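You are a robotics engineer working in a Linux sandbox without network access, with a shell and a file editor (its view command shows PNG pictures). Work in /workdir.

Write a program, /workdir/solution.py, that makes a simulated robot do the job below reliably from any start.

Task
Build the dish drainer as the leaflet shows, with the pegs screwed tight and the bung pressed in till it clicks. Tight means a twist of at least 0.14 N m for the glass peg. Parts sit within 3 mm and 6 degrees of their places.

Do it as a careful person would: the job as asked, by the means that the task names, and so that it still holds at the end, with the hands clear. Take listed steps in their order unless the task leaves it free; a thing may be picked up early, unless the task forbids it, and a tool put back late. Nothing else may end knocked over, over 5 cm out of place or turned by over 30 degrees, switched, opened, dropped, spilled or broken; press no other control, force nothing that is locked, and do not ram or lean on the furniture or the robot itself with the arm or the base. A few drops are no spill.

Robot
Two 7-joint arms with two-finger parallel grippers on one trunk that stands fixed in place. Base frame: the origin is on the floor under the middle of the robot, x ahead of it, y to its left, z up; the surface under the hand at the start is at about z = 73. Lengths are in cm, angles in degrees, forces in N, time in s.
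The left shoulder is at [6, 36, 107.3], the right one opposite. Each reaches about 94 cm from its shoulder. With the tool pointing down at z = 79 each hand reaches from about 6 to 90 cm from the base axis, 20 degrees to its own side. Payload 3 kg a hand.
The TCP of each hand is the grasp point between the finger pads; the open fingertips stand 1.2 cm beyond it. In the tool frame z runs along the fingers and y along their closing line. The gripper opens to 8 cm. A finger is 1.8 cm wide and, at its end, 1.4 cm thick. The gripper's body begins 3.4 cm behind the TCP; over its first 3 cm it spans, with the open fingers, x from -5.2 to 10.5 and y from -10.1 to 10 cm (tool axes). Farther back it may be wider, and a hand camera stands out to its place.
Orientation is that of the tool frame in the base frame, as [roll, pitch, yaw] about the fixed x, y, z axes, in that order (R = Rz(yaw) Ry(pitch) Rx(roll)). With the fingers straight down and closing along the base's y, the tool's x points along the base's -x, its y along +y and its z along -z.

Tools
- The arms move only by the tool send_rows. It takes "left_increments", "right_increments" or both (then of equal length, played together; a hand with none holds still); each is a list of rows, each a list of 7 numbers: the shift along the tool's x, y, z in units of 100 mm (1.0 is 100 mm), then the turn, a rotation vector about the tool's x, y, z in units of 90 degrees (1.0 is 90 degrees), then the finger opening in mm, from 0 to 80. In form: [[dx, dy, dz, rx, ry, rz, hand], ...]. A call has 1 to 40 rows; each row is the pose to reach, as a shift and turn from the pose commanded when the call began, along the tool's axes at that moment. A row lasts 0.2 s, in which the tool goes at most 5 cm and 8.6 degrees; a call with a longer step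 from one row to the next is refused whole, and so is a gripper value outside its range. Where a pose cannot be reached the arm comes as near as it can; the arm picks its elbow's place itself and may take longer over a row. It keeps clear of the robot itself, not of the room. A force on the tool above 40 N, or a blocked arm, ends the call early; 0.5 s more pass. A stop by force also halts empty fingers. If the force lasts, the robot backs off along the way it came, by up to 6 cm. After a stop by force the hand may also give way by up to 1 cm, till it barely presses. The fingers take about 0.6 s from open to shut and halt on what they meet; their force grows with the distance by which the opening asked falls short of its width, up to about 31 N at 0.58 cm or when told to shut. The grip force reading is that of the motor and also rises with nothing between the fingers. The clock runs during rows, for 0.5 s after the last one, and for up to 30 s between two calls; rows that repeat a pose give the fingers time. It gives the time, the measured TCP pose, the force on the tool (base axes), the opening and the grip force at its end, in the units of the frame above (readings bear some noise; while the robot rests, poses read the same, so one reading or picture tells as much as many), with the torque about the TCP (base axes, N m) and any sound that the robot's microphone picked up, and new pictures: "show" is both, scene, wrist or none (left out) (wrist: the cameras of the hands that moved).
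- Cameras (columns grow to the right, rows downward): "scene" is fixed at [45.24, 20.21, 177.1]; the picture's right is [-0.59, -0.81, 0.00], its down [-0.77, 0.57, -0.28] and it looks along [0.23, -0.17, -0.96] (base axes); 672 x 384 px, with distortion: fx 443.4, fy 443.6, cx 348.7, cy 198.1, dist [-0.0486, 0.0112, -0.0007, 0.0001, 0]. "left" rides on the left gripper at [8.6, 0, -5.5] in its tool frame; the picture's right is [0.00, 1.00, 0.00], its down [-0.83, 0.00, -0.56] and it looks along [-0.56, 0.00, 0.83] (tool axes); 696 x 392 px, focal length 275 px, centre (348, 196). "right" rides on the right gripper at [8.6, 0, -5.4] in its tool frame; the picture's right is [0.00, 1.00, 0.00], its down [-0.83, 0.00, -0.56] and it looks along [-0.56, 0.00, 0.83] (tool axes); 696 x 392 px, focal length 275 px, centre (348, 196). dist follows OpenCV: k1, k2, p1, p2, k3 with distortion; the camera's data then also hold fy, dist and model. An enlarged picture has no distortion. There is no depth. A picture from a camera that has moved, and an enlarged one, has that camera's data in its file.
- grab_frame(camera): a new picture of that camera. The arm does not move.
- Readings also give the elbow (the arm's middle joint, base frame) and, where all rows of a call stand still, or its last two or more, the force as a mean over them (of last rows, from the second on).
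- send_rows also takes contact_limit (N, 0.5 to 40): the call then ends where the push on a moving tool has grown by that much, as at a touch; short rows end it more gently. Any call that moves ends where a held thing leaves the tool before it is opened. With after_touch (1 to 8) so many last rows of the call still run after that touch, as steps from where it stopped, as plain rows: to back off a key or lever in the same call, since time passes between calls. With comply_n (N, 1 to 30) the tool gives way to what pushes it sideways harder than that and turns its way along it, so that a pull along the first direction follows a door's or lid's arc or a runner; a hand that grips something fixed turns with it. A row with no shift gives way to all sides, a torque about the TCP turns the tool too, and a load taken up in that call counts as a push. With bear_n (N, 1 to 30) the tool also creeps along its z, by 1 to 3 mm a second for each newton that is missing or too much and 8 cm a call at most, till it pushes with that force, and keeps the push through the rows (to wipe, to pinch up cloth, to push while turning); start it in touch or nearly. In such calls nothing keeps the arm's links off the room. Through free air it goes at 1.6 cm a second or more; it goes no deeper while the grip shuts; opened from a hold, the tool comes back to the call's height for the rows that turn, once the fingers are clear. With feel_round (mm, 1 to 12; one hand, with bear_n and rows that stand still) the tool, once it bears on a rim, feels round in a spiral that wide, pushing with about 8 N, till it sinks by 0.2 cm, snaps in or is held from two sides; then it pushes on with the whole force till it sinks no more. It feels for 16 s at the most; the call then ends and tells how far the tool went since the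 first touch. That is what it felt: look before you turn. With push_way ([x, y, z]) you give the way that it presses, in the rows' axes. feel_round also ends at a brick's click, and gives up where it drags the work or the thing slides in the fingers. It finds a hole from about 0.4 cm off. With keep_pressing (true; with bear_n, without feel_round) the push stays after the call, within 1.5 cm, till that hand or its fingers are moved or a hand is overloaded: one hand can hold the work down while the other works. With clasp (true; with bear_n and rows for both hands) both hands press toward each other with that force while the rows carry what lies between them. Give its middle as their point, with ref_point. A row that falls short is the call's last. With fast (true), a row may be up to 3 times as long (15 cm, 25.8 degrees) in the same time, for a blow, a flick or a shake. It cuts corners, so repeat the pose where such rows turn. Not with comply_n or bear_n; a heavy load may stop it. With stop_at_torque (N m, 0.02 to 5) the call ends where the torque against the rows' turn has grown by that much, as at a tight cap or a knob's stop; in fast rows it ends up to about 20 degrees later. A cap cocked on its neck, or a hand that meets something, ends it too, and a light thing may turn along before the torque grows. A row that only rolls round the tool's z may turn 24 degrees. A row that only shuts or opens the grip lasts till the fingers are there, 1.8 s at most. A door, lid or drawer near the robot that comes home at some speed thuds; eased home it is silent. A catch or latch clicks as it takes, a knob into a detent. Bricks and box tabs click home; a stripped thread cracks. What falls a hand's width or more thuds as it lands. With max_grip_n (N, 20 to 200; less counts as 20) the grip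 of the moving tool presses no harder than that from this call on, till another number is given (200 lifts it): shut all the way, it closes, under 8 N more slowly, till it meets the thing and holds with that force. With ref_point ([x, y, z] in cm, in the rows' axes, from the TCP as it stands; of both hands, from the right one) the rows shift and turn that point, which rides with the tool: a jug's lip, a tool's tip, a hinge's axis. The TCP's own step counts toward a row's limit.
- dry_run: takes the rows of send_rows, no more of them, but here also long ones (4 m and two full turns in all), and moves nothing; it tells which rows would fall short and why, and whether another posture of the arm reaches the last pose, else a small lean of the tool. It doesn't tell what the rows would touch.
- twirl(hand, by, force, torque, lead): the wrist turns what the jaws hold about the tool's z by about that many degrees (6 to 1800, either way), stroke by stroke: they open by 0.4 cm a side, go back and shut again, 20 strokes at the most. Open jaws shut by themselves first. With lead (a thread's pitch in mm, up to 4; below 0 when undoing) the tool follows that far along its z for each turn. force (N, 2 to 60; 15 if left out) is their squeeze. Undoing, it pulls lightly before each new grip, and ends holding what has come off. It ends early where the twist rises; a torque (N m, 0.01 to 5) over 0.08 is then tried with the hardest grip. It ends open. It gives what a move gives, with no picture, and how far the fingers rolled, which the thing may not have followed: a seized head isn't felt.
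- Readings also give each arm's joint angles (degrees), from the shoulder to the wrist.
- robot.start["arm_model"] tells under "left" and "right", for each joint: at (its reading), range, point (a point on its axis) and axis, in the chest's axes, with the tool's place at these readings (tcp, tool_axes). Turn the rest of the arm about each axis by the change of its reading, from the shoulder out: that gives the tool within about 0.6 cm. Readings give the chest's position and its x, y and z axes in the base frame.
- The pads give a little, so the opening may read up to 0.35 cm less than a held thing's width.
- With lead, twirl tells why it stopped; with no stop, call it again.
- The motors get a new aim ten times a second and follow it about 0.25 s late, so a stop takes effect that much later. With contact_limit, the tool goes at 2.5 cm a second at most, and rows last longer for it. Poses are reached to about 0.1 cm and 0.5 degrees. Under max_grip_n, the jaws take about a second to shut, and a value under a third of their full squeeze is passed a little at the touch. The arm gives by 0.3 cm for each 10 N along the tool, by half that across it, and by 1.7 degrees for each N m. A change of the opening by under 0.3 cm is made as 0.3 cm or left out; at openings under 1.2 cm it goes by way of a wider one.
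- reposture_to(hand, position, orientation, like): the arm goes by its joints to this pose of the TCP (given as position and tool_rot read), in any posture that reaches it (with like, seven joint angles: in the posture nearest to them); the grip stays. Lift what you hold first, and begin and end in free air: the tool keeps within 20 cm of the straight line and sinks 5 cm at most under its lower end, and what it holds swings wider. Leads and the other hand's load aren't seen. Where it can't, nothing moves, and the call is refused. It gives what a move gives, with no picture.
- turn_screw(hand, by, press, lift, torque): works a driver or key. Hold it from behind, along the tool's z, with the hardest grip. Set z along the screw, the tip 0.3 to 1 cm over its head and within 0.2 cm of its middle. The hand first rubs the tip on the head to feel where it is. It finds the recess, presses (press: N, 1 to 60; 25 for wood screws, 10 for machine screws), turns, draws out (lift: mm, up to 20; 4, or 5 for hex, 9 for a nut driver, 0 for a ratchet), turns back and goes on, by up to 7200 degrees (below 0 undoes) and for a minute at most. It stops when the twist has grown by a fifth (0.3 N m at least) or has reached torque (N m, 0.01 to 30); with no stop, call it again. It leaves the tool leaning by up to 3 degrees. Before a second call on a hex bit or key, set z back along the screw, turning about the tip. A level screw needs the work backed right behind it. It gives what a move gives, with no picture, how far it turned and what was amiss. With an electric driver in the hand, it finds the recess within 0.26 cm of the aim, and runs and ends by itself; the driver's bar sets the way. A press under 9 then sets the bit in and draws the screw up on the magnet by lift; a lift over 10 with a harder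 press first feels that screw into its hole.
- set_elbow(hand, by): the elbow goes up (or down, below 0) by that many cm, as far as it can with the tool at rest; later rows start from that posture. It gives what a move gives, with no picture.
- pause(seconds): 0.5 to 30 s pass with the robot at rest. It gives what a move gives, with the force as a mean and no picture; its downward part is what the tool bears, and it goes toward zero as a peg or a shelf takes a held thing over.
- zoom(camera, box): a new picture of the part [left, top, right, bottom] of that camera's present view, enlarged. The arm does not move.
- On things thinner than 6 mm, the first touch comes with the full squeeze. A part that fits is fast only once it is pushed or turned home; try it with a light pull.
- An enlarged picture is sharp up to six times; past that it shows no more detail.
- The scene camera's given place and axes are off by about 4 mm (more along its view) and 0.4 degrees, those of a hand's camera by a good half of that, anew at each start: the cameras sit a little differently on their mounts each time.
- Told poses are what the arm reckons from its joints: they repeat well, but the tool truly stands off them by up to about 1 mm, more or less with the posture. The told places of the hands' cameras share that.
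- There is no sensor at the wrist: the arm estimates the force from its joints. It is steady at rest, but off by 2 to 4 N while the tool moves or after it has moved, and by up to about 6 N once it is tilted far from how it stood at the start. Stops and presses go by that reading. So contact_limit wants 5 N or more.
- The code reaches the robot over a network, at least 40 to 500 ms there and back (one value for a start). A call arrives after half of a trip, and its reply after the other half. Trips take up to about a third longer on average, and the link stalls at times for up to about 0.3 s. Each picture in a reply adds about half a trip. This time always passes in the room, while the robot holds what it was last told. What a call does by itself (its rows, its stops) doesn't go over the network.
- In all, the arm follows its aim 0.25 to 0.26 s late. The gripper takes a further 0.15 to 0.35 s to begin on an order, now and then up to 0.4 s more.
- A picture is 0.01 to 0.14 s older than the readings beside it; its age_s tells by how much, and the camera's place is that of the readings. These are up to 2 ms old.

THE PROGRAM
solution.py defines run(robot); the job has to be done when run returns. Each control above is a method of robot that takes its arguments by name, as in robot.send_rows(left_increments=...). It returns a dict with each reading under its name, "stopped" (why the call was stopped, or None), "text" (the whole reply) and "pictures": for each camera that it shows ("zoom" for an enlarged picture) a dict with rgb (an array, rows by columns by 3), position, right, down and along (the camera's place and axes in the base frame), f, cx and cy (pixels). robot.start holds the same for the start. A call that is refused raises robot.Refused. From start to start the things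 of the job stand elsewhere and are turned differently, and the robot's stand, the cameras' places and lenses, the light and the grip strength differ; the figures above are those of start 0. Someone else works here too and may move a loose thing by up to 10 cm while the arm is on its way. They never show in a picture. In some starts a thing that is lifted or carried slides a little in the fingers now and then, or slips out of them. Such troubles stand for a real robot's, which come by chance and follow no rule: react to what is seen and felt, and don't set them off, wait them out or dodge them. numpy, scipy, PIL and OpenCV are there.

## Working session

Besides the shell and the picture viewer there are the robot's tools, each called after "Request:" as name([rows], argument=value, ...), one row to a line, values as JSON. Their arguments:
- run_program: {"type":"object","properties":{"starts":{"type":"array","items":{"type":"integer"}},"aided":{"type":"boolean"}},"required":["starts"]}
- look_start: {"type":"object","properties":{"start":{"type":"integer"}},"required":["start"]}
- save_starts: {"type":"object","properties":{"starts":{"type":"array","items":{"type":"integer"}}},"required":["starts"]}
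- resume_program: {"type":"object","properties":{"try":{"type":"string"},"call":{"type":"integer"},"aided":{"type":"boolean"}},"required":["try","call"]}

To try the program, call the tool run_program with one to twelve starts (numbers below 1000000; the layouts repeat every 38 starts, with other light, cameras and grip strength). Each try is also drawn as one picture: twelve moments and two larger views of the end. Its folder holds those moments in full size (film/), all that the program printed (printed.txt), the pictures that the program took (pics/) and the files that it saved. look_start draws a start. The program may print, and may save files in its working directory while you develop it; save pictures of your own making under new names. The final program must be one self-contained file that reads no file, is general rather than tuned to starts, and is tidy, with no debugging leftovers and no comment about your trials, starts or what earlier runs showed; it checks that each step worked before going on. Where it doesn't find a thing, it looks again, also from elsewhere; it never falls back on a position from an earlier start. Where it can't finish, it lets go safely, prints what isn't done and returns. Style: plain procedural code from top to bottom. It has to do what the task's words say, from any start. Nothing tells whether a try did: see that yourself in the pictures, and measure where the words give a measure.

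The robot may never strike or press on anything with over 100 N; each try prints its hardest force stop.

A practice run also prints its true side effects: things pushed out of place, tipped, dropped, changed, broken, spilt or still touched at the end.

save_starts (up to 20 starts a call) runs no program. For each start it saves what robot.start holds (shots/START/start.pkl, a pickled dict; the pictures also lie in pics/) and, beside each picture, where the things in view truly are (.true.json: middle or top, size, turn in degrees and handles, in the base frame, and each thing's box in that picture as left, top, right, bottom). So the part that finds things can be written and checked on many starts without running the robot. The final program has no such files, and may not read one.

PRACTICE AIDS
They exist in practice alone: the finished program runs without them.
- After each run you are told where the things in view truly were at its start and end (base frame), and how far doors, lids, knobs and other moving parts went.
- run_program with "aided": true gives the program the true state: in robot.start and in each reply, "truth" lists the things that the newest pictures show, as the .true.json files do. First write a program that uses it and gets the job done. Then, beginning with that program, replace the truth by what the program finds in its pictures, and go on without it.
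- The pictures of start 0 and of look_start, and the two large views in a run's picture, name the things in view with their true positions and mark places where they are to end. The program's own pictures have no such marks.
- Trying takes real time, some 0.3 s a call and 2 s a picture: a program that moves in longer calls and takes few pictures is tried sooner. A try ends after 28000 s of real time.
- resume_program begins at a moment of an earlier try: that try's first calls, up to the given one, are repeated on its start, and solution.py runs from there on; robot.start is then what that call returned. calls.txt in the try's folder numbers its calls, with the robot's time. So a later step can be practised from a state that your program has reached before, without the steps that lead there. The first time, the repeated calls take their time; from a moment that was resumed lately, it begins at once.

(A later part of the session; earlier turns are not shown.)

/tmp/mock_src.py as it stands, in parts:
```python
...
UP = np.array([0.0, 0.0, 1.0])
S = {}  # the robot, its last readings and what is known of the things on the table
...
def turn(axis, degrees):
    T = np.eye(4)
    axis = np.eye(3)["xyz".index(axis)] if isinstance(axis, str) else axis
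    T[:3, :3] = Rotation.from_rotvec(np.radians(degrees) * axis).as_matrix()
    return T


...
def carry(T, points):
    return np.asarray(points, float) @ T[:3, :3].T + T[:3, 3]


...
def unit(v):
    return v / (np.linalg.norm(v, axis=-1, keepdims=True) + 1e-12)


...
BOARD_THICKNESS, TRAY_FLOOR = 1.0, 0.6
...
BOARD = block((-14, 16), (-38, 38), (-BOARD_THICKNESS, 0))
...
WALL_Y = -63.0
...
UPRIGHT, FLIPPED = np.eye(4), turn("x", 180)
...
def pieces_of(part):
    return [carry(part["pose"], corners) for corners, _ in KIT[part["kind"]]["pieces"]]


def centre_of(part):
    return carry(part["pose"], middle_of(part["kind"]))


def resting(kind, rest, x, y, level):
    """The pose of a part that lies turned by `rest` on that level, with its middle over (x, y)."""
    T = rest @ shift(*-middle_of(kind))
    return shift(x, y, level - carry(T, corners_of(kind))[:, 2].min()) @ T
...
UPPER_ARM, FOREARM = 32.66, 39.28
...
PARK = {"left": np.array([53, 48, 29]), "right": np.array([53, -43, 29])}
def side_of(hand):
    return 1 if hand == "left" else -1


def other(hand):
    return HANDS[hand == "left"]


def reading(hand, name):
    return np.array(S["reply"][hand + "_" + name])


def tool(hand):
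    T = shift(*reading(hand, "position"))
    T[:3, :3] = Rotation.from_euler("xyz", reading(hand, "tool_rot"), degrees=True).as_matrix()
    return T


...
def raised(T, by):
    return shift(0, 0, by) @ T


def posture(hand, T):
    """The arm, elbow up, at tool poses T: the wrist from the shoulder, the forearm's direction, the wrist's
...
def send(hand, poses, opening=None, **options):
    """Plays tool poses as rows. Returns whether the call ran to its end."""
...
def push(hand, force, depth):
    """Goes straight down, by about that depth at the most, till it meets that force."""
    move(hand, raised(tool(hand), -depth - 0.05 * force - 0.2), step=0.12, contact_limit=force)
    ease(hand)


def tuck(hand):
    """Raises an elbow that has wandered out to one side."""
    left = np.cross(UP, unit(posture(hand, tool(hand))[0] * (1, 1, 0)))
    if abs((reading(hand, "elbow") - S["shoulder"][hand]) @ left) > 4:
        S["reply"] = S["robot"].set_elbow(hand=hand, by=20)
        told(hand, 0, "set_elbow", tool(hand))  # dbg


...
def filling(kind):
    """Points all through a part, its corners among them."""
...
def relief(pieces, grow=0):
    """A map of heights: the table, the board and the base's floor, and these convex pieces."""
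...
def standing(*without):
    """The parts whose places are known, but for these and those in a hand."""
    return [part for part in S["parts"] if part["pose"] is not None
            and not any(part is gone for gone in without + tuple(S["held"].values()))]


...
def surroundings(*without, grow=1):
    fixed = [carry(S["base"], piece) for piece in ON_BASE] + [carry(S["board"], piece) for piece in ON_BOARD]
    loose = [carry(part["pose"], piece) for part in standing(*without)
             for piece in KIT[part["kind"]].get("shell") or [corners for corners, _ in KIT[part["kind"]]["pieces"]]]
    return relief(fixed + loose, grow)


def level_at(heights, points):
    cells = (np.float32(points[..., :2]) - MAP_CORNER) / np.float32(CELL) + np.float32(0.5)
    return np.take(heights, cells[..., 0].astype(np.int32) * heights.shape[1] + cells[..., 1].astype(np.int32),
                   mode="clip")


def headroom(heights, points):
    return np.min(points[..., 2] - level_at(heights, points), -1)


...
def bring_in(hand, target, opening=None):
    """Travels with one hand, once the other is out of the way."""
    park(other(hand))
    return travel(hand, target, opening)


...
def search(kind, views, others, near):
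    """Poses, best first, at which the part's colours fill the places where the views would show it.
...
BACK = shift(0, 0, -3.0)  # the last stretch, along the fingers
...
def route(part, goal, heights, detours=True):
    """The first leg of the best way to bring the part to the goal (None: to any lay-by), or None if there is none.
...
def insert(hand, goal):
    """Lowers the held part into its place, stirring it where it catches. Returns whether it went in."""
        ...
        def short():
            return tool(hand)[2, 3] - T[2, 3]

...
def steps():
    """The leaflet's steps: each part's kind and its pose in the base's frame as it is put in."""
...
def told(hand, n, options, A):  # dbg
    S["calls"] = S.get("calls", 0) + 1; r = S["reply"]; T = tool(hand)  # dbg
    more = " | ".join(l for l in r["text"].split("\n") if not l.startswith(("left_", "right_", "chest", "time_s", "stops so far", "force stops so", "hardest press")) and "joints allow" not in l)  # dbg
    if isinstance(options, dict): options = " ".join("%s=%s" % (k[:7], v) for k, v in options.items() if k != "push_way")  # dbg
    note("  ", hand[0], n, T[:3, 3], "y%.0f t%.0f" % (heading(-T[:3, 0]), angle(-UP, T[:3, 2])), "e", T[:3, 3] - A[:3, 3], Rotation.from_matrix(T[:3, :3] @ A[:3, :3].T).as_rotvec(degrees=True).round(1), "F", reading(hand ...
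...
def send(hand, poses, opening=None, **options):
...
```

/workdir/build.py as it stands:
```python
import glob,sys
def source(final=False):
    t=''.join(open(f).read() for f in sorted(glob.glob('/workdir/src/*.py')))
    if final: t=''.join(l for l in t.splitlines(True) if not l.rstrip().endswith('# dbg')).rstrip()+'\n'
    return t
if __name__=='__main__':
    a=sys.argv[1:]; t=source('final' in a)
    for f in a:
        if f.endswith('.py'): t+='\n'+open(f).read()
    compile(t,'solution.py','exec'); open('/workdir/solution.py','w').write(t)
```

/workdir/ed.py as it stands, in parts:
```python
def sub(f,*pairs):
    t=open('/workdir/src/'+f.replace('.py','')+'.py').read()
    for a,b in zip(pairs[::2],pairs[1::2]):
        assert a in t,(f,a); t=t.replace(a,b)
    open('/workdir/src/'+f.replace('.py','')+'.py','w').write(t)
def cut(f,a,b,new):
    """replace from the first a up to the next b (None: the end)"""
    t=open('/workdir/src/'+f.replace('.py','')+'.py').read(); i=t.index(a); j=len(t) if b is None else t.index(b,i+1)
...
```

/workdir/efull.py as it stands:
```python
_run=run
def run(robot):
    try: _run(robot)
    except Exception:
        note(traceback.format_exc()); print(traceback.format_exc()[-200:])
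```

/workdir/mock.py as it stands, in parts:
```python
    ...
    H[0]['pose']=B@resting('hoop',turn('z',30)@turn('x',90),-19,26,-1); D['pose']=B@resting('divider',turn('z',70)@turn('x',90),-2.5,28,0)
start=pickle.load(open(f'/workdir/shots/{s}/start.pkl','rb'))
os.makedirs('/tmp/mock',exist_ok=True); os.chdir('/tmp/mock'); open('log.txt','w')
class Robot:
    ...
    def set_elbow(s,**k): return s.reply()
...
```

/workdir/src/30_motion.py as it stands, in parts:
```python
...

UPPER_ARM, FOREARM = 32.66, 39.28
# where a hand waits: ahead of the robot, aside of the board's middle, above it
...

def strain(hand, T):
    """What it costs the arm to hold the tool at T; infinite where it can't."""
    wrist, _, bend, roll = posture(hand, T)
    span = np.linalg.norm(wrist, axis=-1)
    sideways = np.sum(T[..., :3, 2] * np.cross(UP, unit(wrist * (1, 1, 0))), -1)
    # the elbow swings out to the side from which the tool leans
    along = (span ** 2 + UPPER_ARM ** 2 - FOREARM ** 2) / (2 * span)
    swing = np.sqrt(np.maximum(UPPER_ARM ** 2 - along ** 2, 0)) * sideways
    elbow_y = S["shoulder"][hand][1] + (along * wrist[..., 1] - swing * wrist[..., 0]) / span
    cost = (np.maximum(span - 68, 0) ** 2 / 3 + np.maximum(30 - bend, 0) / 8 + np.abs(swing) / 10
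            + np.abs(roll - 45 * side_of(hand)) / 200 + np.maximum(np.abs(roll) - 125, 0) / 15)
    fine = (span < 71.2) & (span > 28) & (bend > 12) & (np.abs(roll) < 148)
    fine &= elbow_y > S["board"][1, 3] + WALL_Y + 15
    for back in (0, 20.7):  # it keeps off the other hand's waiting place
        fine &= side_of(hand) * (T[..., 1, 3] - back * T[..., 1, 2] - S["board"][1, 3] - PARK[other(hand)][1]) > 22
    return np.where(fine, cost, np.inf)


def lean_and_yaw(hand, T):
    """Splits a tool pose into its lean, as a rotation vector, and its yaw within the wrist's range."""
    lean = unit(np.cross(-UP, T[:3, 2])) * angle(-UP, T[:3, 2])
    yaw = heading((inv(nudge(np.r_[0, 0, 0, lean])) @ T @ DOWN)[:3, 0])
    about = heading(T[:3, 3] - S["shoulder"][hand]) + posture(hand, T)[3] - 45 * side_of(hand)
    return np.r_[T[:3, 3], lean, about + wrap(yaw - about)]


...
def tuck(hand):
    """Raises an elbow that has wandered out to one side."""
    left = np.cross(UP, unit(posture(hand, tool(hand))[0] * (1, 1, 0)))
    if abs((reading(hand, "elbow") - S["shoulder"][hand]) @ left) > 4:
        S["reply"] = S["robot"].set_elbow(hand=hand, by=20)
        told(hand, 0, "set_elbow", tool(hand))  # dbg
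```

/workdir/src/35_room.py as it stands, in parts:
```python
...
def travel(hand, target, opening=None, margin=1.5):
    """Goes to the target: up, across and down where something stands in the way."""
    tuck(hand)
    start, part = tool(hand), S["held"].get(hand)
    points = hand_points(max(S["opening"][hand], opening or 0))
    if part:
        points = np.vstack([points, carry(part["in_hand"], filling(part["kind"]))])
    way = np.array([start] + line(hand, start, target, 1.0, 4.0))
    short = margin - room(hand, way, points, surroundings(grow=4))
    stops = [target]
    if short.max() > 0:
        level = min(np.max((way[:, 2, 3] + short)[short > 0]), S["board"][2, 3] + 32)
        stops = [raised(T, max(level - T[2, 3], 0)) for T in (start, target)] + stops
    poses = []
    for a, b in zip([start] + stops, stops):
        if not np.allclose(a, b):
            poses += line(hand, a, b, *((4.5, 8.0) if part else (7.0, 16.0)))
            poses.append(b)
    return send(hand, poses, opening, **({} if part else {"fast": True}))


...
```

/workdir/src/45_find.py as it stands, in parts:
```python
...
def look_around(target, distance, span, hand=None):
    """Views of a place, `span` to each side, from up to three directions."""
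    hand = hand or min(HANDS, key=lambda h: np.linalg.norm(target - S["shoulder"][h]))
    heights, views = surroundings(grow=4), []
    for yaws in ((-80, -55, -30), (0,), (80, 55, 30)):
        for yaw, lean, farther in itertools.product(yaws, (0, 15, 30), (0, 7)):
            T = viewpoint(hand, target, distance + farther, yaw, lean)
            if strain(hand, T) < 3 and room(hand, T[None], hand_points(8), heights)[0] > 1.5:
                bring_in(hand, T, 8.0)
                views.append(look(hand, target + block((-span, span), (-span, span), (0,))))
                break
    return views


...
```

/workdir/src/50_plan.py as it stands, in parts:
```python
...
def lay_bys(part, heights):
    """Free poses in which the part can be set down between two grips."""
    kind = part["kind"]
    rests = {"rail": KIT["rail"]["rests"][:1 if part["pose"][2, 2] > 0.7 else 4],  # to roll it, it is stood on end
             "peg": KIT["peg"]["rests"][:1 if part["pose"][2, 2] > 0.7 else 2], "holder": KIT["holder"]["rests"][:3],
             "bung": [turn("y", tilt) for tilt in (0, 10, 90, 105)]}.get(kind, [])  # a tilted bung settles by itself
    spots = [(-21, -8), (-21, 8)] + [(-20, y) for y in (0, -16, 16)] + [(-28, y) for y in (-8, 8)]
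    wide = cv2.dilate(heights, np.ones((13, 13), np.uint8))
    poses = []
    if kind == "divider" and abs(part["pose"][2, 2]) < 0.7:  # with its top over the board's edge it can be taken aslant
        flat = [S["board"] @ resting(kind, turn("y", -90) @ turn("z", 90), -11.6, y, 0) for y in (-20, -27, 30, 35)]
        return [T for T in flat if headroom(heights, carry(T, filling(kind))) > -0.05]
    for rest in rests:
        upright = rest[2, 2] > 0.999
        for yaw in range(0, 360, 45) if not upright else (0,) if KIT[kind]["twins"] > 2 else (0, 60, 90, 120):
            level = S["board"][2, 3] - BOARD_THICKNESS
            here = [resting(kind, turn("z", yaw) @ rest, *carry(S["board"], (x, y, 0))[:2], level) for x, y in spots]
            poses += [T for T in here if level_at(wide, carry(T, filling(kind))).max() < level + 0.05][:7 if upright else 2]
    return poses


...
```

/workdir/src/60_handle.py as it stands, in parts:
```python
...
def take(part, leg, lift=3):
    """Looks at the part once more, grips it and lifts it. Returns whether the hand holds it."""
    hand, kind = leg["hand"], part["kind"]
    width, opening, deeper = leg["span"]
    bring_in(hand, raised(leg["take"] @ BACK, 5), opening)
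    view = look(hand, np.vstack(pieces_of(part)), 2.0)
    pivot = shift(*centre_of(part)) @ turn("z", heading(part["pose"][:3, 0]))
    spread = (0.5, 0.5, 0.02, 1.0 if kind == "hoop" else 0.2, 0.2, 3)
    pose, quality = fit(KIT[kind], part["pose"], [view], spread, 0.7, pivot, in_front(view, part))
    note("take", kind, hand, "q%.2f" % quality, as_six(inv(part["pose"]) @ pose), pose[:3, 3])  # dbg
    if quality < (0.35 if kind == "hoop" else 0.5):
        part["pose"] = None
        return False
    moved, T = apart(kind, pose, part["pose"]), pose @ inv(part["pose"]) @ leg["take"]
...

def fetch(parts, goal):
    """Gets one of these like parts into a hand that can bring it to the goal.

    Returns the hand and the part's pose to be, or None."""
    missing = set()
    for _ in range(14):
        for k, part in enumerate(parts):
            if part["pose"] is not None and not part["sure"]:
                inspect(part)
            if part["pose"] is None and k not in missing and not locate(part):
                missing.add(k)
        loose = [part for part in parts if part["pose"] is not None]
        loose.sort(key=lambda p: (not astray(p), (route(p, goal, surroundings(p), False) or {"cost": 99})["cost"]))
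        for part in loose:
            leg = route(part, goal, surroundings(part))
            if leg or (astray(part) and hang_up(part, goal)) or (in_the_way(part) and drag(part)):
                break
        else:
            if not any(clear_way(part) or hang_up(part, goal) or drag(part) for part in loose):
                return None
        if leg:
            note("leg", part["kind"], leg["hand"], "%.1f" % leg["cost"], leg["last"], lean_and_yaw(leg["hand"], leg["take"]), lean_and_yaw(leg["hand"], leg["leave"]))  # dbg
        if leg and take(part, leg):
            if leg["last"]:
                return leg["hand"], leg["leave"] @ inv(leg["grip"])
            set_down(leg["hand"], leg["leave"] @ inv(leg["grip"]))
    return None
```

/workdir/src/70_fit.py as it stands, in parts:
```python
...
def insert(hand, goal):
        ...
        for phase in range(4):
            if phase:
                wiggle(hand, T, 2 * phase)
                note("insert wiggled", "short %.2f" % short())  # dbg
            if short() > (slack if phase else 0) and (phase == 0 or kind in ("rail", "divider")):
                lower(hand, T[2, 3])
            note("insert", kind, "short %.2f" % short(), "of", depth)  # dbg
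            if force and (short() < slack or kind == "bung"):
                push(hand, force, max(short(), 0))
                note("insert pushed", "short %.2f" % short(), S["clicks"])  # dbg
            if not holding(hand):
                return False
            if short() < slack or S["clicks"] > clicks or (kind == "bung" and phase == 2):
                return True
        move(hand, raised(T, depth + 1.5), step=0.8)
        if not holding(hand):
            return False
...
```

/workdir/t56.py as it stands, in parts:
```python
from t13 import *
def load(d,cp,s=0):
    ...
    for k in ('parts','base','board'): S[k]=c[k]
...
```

```bash
cd /workdir
cat > /tmp/p.py <<'EOF'
import sys; sys.path.insert(0,'/workdir')
from ed import *
cut('30_motion','def strain(hand, T):','def lean_and_yaw','''def off_wall(y):
    return y - S["board"][1, 3] - WALL_Y


def elbow_at(hand, T):
    """At tool poses T: how far the elbow swings out, to the side from which the tool leans, and its y."""
    wrist = posture(hand, T)[0]
    span = np.linalg.norm(wrist, axis=-1)
    sideways = np.sum(T[..., :3, 2] * np.cross(UP, unit(wrist * (1, 1, 0))), -1)
    along = (span ** 2 + UPPER_ARM ** 2 - FOREARM ** 2) / (2 * span)
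    swing = np.sqrt(np.maximum(UPPER_ARM ** 2 - along ** 2, 0)) * sideways
    return swing, S["shoulder"][hand][1] + (along * wrist[..., 1] - swing * wrist[..., 0]) / span


def strain(hand, T):
    """What it costs the arm to hold the tool at T; infinite where it can't."""
    wrist, _, bend, roll = posture(hand, T)
    span = np.linalg.norm(wrist, axis=-1)
    swing, elbow_y = elbow_at(hand, T)
    cost = (np.maximum(span - 68, 0) ** 2 / 3 + np.maximum(30 - bend, 0) / 8 + np.abs(swing) / 10
            + np.abs(roll - 45 * side_of(hand)) / 200 + np.maximum(np.abs(roll) - 125, 0) / 15)
    fine = (span < 71.2) & (span > 28) & (bend > 12) & (np.abs(roll) < 148) & (off_wall(elbow_y) > ELBOW_ROOM + 2)
    for back in (0, 20.7):  # it keeps off the other hand's waiting place
        fine &= side_of(hand) * (T[..., 1, 3] - back * T[..., 1, 2] - S["board"][1, 3] - PARK[other(hand)][1]) > 22
    return np.where(fine, cost, np.inf)


''')
sub('30_motion','UPPER_ARM, FOREARM = 32.66, 39.28','UPPER_ARM, FOREARM, ELBOW_ROOM = 32.66, 39.28, 13',
'''    left = np.cross(UP, unit(posture(hand, tool(hand))[0] * (1, 1, 0)))
    if abs((reading(hand, "elbow") - S["shoulder"][hand]) @ left) > 4:
        S["reply"] = S["robot"].set_elbow(hand=hand, by=20)
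        told(hand, 0, "set_elbow", tool(hand))  # dbg
''','''    left, elbow = np.cross(UP, unit(posture(hand, tool(hand))[0] * (1, 1, 0))), reading(hand, "elbow")
    if abs((elbow - S["shoulder"][hand]) @ left) > (4 if off_wall(elbow[1]) > ELBOW_ROOM + 5 else 2):
        S["reply"] = S["robot"].set_elbow(hand=hand, by=20)
        told(hand, 0, "set_elbow", tool(hand))  # dbg


def sweep(hand, poses, opening, fast):
    """Plays the poses of a long way, in stretches so short that the elbow can't wander to the wall meanwhile."""
    while poses:
        tuck(hand)
        ahead = elbow_at(hand, np.array([tool(hand)] + poses))[1]
        ahead += min(reading(hand, "elbow")[1] - ahead[0], 0) - (1.6 if fast else 0.8) * np.arange(len(ahead))
        count = max(np.argmax(np.r_[off_wall(ahead[1:]) < ELBOW_ROOM, True]), 1)
        if not send(hand, poses[:count], opening, fast=fast):
            return False
        poses = poses[count:]
    return True
''')
sub('35_room','''    tuck(hand)
    start, part = tool(hand)''','''    start, part = tool(hand)''',
'''    return send(hand, poses, opening, **({} if part else {"fast": True}))''','''    return sweep(hand, poses, opening, fast=not part)''')
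sub('45_find','itertools.product(yaws, (0, 15, 30), (0, 7))','itertools.product(yaws, (0, 15, 30), (0, 7, 14))')
sub('50_plan','''    spots = [(-21, -8), (-21, 8)] + [(-20, y) for y in (0, -16, 16)] + [(-28, y) for y in (-8, 8)]
    wide = cv2.dilate(heights, np.ones((13, 13), np.uint8))
''','''    level = S["board"][2, 3] - BOARD_THICKNESS
    near, far = (cv2.dilate(heights, np.ones((size, size), np.uint8)) for size in (13, 81))
    spots = [(-21, -8), (-21, 8), (-20, 0), (-20, -16), (-20, 16), (-28, -8), (-28, 8)]
    spots = sorted((carry(S["board"], (x, y, 0)) for x, y in spots), key=lambda spot: level_at(far, spot) > level + 5)
''','''            level = S["board"][2, 3] - BOARD_THICKNESS
            here = [resting(kind, turn("z", yaw) @ rest, *carry(S["board"], (x, y, 0))[:2], level) for x, y in spots]
            poses += [T for T in here if level_at(wide, carry(T, filling(kind))).max() < level + 0.05][:7 if upright else 2]
''','''            here = [resting(kind, turn("z", yaw) @ rest, x, y, level) for x, y, _ in spots]
            free = [T for T in here if level_at(near, carry(T, filling(kind))).max() < level + 0.05]
            poses += free if upright else free[:2]
''')
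sub('70_fit','''                push(hand, force, max(short(), 0))''','''                push(hand, force + 4 * phase * (kind == "bung"), max(short(), 0))''')
sub('60_handle','''def fetch(parts, goal):''','''def threaded(part):
    """Whether this is a hoop that passes under another one, which would come along with it."""
    bars = [np.minimum(piece, (999, 999, piece[:, 2].min()))
            for hoop in standing(part) if hoop["kind"] == "hoop" for piece in pieces_of(hoop)]
    return part["kind"] == "hoop" and headroom(relief(bars), carry(part["pose"], filling("hoop"))) < -1.5


def fetch(parts, goal):''','''        loose = [part for part in parts if part["pose"] is not None]
''','''        loose = [part for part in parts if part["pose"] is not None and not threaded(part)]
''')
EOF
python3 /tmp/p.py; python3 build.py efull.py; cat ed.py; sed -n 1,200p mock.py
```

```text
def sub(f,*pairs):
    t=open('/workdir/src/'+f.replace('.py','')+'.py').read()
    for a,b in zip(pairs[::2],pairs[1::2]):
        assert a in t,(f,a); t=t.replace(a,b)
    open('/workdir/src/'+f.replace('.py','')+'.py','w').write(t)
def cut(f,a,b,new):
    """replace from the first a up to the next b (None: the end)"""
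    t=open('/workdir/src/'+f.replace('.py','')+'.py').read(); i=t.index(a); j=len(t) if b is None else t.index(b,i+1)
    open('/workdir/src/'+f.replace('.py','')+'.py','w').write(t[:i]+new+t[j:])
"""smoke test of the control flow: python3 mock.py START [extra.py]; vision is stubbed by the truth"""
import sys,os,build,json,pickle,time
s=int(sys.argv[1]); G={}
src=build.source()+('\n'+open(sys.argv[2]).read() if len(sys.argv)>2 else '')
open('/tmp/mock_src.py','w').write(src)
exec(compile(src,'/tmp/mock_src.py','exec'),G); globals().update(G)
import t13
t13.scene(s); TRUE=[dict(p) for p in t13.S['parts']]; B=t13.S['base'].copy()
if os.environ.get('FALL'):
    H=[p for p in TRUE if p['kind']=='hoop']; D=[p for p in TRUE if p['kind']=='divider'][0]
    H[0]['pose']=B@resting('hoop',turn('z',30)@turn('x',90),-19,26,-1); D['pose']=B@resting('divider',turn('z',70)@turn('x',90),-2.5,28,0)
start=pickle.load(open(f'/workdir/shots/{s}/start.pkl','rb'))
os.makedirs('/tmp/mock',exist_ok=True); os.chdir('/tmp/mock'); open('log.txt','w')
class Robot:
    class Refused(Exception): pass
    def __init__(s):
        s.start=start; s.r=dict(start); s.t=0; s.T={}; s.w={h:8. for h in HANDS}; s.held={}; s.mount={}
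        for h in HANDS:
            T=shift(*start[h+'_position']); T[:3,:3]=Rotation.from_euler('xyz',start[h+'_tool_rot'],degrees=True).as_matrix(); s.T[h]=T
            s.mount[h]=inv(T)@camera_pose(start['pictures'][h])
    def reply(s,stopped=None,**k):
        r=dict(s.r,time_s=round(s.t,1),stopped=stopped,text=s.__dict__.pop('text',''),**k)
        for h in HANDS:
            r[h+'_position']=list(s.T[h][:3,3]); r[h+'_tool_rot']=list(Rotation.from_matrix(s.T[h][:3,:3]).as_euler('xyz',degrees=True)); r[h+'_width']=s.w[h]
        return r
    def send_rows(s,left_increments=None,right_increments=None,**o):
        stopped=None
        for h,rows in (('left',left_increments),('right',right_increments)):
            if not rows: continue
            json.dumps([rows,o]); assert 1<=len(rows)<=40; A=s.T[h]; k=3 if o.get('fast') else 1
            for row in rows:
                T=A@nudge(np.array(row[:6])*(10,10,10,90,90,90)); d=as_six(inv(s.T[h])@T)
                assert np.linalg.norm(d[:3])<=5*k and (np.linalg.norm(d[3:])<=8.6*k or (abs(d[5])<=24 and np.hypot(d[3],d[4])<.01)),('step',d)
                assert 0<=row[6]<=80
                s.T[h]=T; s.t+=.2
                if not np.isfinite(G['strain'](h,T)) and 'base' in G['S']: G['note']('MOCK: strained',h,T[:3,3])
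            w=rows[-1][6]/10
            if h in s.held:
                p,I,pw=s.held[h]; p['pose']=s.T[h]@I
                if w>pw:
                    del s.held[h]
                    if p['kind']=='hoop' and abs(p['pose'][2,2])<.5:
                        p['pose']=shift(*carry(p['pose'],(0,0,8.23)))@turn('z',heading(p['pose'][:3,0]))@shift(0,0,-8.23); G['note']('MOCK hang',p['pose'][:3,3])
                    if p['kind']=='bung': p['pose']=levelled('bung',p['pose'])
                else: w=pw
            elif w<.1:
                for p in TRUE:
                    q=carry(inv(s.T[h])@p['pose'],np.vstack([filling(p['kind'])]*1)); q=q[(abs(q[:,0])<1.3)&(abs(q[:,2]-.3)<1.2)&(abs(q[:,1])<s.w[h]/2)]
                    if len(q):
                        pw=min((x[2] for x in HOLDS[p['kind']]),key=lambda x:abs(x-2*abs(q[:,1]).max()-.05)); s.held[h]=(p,inv(s.T[h])@p['pose'],pw); w=pw; break
            s.w[h]=w
        s.t+=.7
        if o.get('contact_limit')==27: s.text='heard: snap'
        if 'stop_at_torque' in o: stopped='torque'
        return s.reply(stopped)
    def zoom(s,camera,box):
        assert all(isinstance(b,int) for b in box) and 0<=box[0]<box[2]<=696 and 0<=box[1]<box[3]<=392,box
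        C=s.T[camera]@s.mount[camera]; k=696/(box[2]-box[0]); s.t+=.3
        return s.reply(pictures={'zoom':{'rgb':np.full((392,696,3),120,np.uint8),'position':C[:3,3],'right':C[:3,0],'down':C[:3,1],'along':C[:3,2],'f':275*k,'cx':(348-box[0])*k,'cy':(196-box[1])*k}})
    def twirl(s,**k): s.t+=50; s.w[k['hand']]=2.6; s.held.pop(k['hand'],0); return s.reply('torque asked')
    def set_elbow(s,**k): return s.reply()
    def pause(s,seconds): s.t+=seconds; return s.reply()
real_fit=G['fit']
def fit(shape,T,views,*a,**k):
    real_fit(shape,T,views,*a,**k); return T,.95
def find(kind,views,known=(),near=None):
    for p in TRUE:
        c=centre_of(p)
        if p['kind']==kind and (near is None or np.linalg.norm(c[:2]-near[:2])<near[2]) and not any(q['kind']==kind and np.linalg.norm(centre_of(q)-c)<1 for q in known) and not any(p is v[0] for v in R.held.values()): return p['pose'].copy()
G.update(fit=fit,find=find,find_base=lambda *a:(G['S']['base'] if G['S']['mapped'] else B).copy(),calibrate=lambda *a:(B.copy(),.99),draw=lambda *a:0)
R=Robot(); t0=time.time(); G['run'](R)
print('sim %.0f s, calls %d, cpu %.0f s'%(R.t,G['S']['calls'],time.time()-t0), 'strained rows:',open('log.txt').read().count('MOCK'))
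```

```bash
cd /workdir; cat > /tmp/p.py <<'EOF'
import sys; sys.path.insert(0,'/workdir')
from ed import *
sub('60_handle','''    bring_in(hand, raised(leg["take"] @ BACK, 5), opening)
    view''','''    if not bring_in(hand, raised(leg["take"] @ BACK, 5), opening):
        return False
    view''')
EOF
python3 /tmp/p.py; python3 build.py efull.py; (timeout 550 python3 mock.py 3 efull.py; grep -c "fast=" /tmp/mock/log.txt; grep -E "STEP|Error" /tmp/mock/log.txt | tail -3) & 
cat > t60.py <<'EOF'
from t56 import *
load('runs/020_start139','s10'); S['logfile']='/dev/null'
p=[p for p in S['parts'] if p['kind']=='bung'][0]
p['pose']=resting('bung',FLIPPED,69.4,-33.5,73.0); goal=S['base']@steps()[11][1]
leg=route(p,goal,surroundings(p)); print(leg and (leg['cost'],leg['leave'][:3,3]))
load('runs/020_start121','s8')
for p in S['parts']:
    if p['kind']=='hoop' and p['pose'] is not None: print(p['fitted'],centre_of(p),threaded(p))
EOF
python3 t60.py; wait
```

```text
(np.float64(46.07729456164243), array([46.9 , -7.48, 74.99]))
True [66.43  7.41 80.47] False
True [66.43  1.01 80.47] False
False [74.42 28.49 78.8 ] False
True [66.43  4.21 80.47] False
False [72.85 26.38 76.05] True
The dish drainer is built.
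sim 656 s, calls 349, cpu 24 s strained rows: 0
100
596.7 #310 STEP 11 bung
627.0 #331 STEP 12 holder
651.3 #345 STEP 13 divider
```

```bash
cd /workdir; cat runs/0{16,19}_*/log.txt | grep -E "   [rl] [0-9]" | sed -E 's/.* q \[[^]]*\]//' | tr '|' '\n' | sed -E 's/[0-9.]+/N/g; s/left|right/H/g; s/^ +//; s/ +$//; s/(fast=True|contact=N|bear_n=N) ?//' | cut -c1-170 | sort | uniq -c | sort -rn | head -40
```

```text
   5506 
    498 stopped in row N (H hand): the force on the tool changed by as much as was asked; the commanded pose now lies on the row's line, as far along as the tool got
    200 set_elbow H hand out of reach, approached as far as the arm can: row N
    188 twirl fingers rolled: N
    188 strokes: N
     86 stopped: the twist at the wrist rose to the torque asked for
     22 heard: snap
     11 stopped in row N (H hand): the held thing H the tool; the commanded pose is now the measured one
      6 stopped: it turns too hard, or the strokes slip, at about N N m
      2 stopped: the jaws are shut, and hold nothing
      1 stopped: the grip shut on nothing
```

```bash
cd /workdir; cat > t61.py <<'EOF'
import glob,re,sys,numpy as np
for d in sorted(sum([glob.glob(f'runs/{r}_start*') for r in sys.argv[1:]],[])):
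    out=[]
    for l in open(d+'/log.txt'):
        m=re.search(r'#(\d+) take (\w+) (\w+) q([\d.]+) \[(.*?)\] \[(.*?)\]',l)
        if m:
            x=np.array(m[5].split(),float)
            if float(m[4])<0.6 or np.linalg.norm(x[:3])>0.8: out.append('#%s %s q%s d%.1f'%(m[1],m[2],m[4],np.linalg.norm(x[:3])))
        if 'LOST' in l: out.append('LOST '+l.split()[1]+l.split()[3])
        if 'find base' in l: out.append('B'+l.split()[1])
    print(d[5:],'; '.join(out))
EOF
python3 t61.py 013 016 019; ls runs/019_start25 | grep -v "^d0" | tr '\n' ' '
```

```text
013_start0 B#3
013_start10 B#3
013_start12 B#3; B#45; B#103
013_start13 B#3
013_start15 B#3; B#48; B#241; B#293; B#313; B#334; #368 bung q0.00 d0.0; B#395; B#415; B#434; B#477; B#497; B#517
013_start18 B#3
013_start2 B#3; B#46; B#361; B#382
013_start3 B#3
013_start4 B#3; LOST #232hoop; B#319
013_start5 B#3
013_start8 B#3; #289 bung q0.54 d0.1; B#334
013_start9 B#3; B#45
016_start1 B#3
016_start11 B#3; LOST #61rail; B#339
016_start13 B#3
016_start14 B#3; B#47; #304 holder q0.22 d0.3; #321 holder q0.41 d0.2; #365 holder q0.39 d0.1; #408 holder q0.56 d0.3
016_start16 B#3
016_start17 B#3
016_start18 B#3
016_start19 B#3; B#46; LOST #86peg
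016_start3 B#3; B#105
016_start6 B#3; B#289
016_start7 B#3; LOST #79rail
016_start9 B#3; B#45
019_start20 B#3; LOST #63peg
019_start21 B#3; B#47; B#102; B#344; B#354; #369 holder q0.04 d0.5
019_start22 B#3; B#321; #340 holder q0.07 d0.4
019_start23 B#3
019_start24 B#3; LOST #80rail; LOST #219hoop
019_start25 B#3; LOST #50rail; B#177; B#340
019_start26 B#3; LOST #77rail; LOST #260hoop; LOST #279hoop
019_start27 B#3
019_start28 B#3; LOST #88rail
019_start29 B#3; B#45
019_start30 B#3; #271 bung q0.50 d0.2; B#321
019_start31 B#3
calls.txt cp_ready.pkl cp_s0.pkl cp_s1.pkl cp_s10.pkl cp_s11.pkl cp_s12.pkl cp_s13.pkl cp_s2.pkl cp_s3.pkl cp_s4.pkl cp_s5.pkl cp_s6.pkl cp_s7.pkl cp_s8.pkl cp_s9.pkl film film.png log.txt pics printed.txt solution.py 
```

```bash
cd /workdir; for r in 016_start14 019_start21 019_start22; do echo == $r; grep -E "holder" runs/$r/log.txt | sed -E 's/ +/ /g' | cut -c1-150; done
```

```text
== 016_start14
21.0 #20 find holder 0.70
67.3 #39 find holder 1.79 [63.13 29.63 78.52] [-0. 0. 1.] yaw -90.6
961.8 #287 leg holder left 10.0 False [ 63.13 29.63 82.42 -0. -0. 0. -90.61] [56.46 -1.47 81.42 -0. -0. 0. -0. ]
970.0 #291 take holder left q0.69 [-0.04 0.1 -0.09 0.43 0.01 -0.01] [63.23 29.67 73.93]
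980.7 #297 in hand holder q0.67 [-0.09 -0. -0.06 0.07 -0.63 -0.02]
986.1 #301 leg holder right 5.2 True [56.46 -1.47 81.42 -0. -0. 0. -0. ] [ 76.25 -13.7 83.01 -0. -0. 0. -0.75]
991.2 #304 take holder right q0.22 [-0.31 0.16 -0. -0.07 -0.01 -0.95] [56.77 -1.63 73.02]
997.3 #310 find holder 1.60 [53.24 3.57 77.52] [0. 0. 1.] yaw -179.4
1010.7 #317 find holder 1.36 [53.37 3.66 77.39] [ 0. -0.01 1. ] yaw 0.4
1010.7 #317 leg holder right 5.3 True [53.39 3.64 81.29 0.36 0.24 -0. 0.4 ] [ 76.25 -13.7 83.01 -0. -0. 0. -0.75]
1022.9 #321 take holder right q0.41 [ 0.1 0.09 0.07 0.12 -0.97 -0.16] [53.45 3.78 72.96]
1033.1 #329 find holder 1.74 [53.35 3.62 77.52] [-0. 0. 1.] yaw 0.1
1044.6 #335 find holder 1.19 [53.41 3.55 77.34] [ 0.01 -0.02 -1. ] yaw -179.5
1044.6 #335 leg holder left 34.1 False [56.59 3.64 81.18 -1.13 44.4 0. 0.1 ] [ 55.46 10.34 80.4 -45. 0. 0. -90. ]
1053.2 #338 take holder left q0.84 [ 0.12 -0.04 0.03 -0.05 -0.22 -0.25] [53.25 3.59 81.81]
1065.7 #344 in hand holder q0.90 [-0. 0. -0.12 -0.11 1.02 -0.03]
1071.6 #348 leg holder left 17.4 False [ 55.46 2.67 77.34 60. -0. 0. -90. ] [ 48.61 6.53 81.38 0. 30. -0. -180. ]
1076.8 #350 take holder left q0.71 [-0.04 0.05 -0.16 -0.51 0.06 0.07] [55.51 11.19 77.23]
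1090.3 #357 in hand holder q0.76 [ 0. -0. -0.05 0.05 -0.13 -0.03]
1096.3 #361 leg holder right 5.3 True [48.46 6.53 81.42 -0. -0. 0. -0. ] [ 76.25 -13.7 83.01 -0. -0. 0. -0.75]
1103.4 #365 take holder right q0.39 [-0.03 0.04 -0. -0.14 0.18 0.08] [48.49 6.49 73.02]
1112.1 #372 find holder 1.31 [48.51 6.67 77.52] [-0. 0. 1.] yaw -179.5
1121.8 #378 find holder 1.02 [48.58 6.61 77.22] [ 0.01 0.01 -1. ] yaw -179.7
1121.8 #378 leg holder left 33.9 False [51.78 6.58 81.04 0.2 51.88 -0. 0.68] [ 55.46 10.31 80.43 -37.5 0. 0. -90. ]
1131.5 #380 take holder left q0.65 [0.06 0.02 0.02 0.09 0.17 0.14] [48.47 6.58 81.7 ]
1144.4 #387 in hand holder q0.98 [-0.02 -0. -0.07 0.29 0.88 -0.06]
1150.4 #391 leg holder left 17.4 False [ 55.46 2.67 77.34 60. -0. 0. -90. ] [ 48.61 6.53 81.38 0. 30. -0. -180. ]
1157.3 #394 take holder left q0.70 [-0.04 -0.02 -0.37 0.88 0.5 -0.08] [55.44 11.39 77.22]
1169.6 #400 in hand holder q0.68 [-0.04 -0.04 -0. 0.01 -1.08 -0.49]
1175.6 #404 leg holder right 5.3 True [48.46 6.53 81.42 -0. -0. 0. -0. ] [ 76.25 -13.7 83.01 -0. -0. 0. -0.75]
1182.7 #408 take holder right q0.56 [-0.18 -0.16 0.09 0.09 0.84 -0.54] [48.64 6.69 73.11]
1193.3 #414 in hand holder q0.59 [ 0.04 -0.05 0.08 0.44 0.67 0.27]
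1204.4 #420 insert holder short 0.03 of 1.15
1208.0 #423 in place holder q0.66 [-0.03 0.02 -0.24 -0.4 -0.16 0.33]
1208.0 #423 STEP 12 holder
== 019_start21
22.2 #20 find holder 0.90
76.0 #40 find holder 2.11 [69.72 48.49 78.26] [-0.01 0.17 0.99] yaw 136.7
1087.1 #365 leg holder left 6.5 True [ 69.69 49.12 82.14 -4.48 4.57 0. -44.1 ] [ 75.01 -3.5 83.08 0.06 -7.5 0. -179.58]
1092.3 #369 take holder left q0.04 [-0.37 0.29 -0.08 -1.41 1.22 10.83] [69.85 47.26 73.85]
1099.2 #375 find holder 2.05 [77.15 54.93 77.48] [-0. 0. 1.] yaw -42.2
1115.2 #382 find holder 1.36 [77.17 54.94 77.48] [0. 0. 1.] yaw 137.4
1115.2 #382 leg holder left 5.9 True [ 77.14 54.97 81.4 -5.08 -5.52 0. -42.61] [75.01 -3.5 83.08 0.06 -7.5 0. 0.42]
1124.8 #384 take holder left q0.90 [-0.04 0.06 -0. 0.07 0.21 0.31] [77.16 54.87 73. ]
1137.0 #390 in hand holder q0.65 [-0.02 -0.02 -0.07 0.42 -0.21 0.22]
1148.4 #396 insert holder short 0.03 of 1.15
1151.6 #399 in place holder q0.78 [ 0. 0. -0.04 0.38 0.28 0.07]
1151.6 #399 STEP 12 holder
== 019_start22
24.3 #21 find holder 0.90
74.2 #38 find holder 2.08 [61.07 40.86 78.45] [-0. -0. 1.] yaw 134.1
1086.9 #335 leg holder left 5.5 True [ 61.07 40.86 82.37 0. -0. 0. -45.86] [68.78 -4.14 83.08 0. -0. 0. -0.91]
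1095.7 #340 take holder left q0.07 [-0.11 0.36 -0. -0.04 -0.1 -1.94] [60.89 40.53 73.97]
1103.1 #346 find holder 2.06 [58.07 41.13 78.45] [-0. -0. 1.] yaw -45.3
1117.0 #353 find holder 1.52 [58.07 41.08 78.45] [-0. 0. 1.] yaw 134.9
1117.0 #353 leg holder left 5.9 True [ 58.07 41.08 82.37 -0. -0. 0. -45.15] [68.78 -4.14 83.08 0. -0. 0. -0.91]
1126.8 #355 take holder left q0.92 [ 0.03 -0. -0.02 -0.09 0.1 0.08] [58.05 41.1 73.95]
1138.7 #361 in hand holder q0.69 [-0.05 -0. -0.09 0.15 0.04 0.4 ]
1150.8 #367 insert holder short -0.03 of 1.15
1154.1 #370 in place holder q0.80 [ 0.03 0. -0.13 -0.13 0.08 -0.11]
1154.1 #370 STEP 12 holder
```

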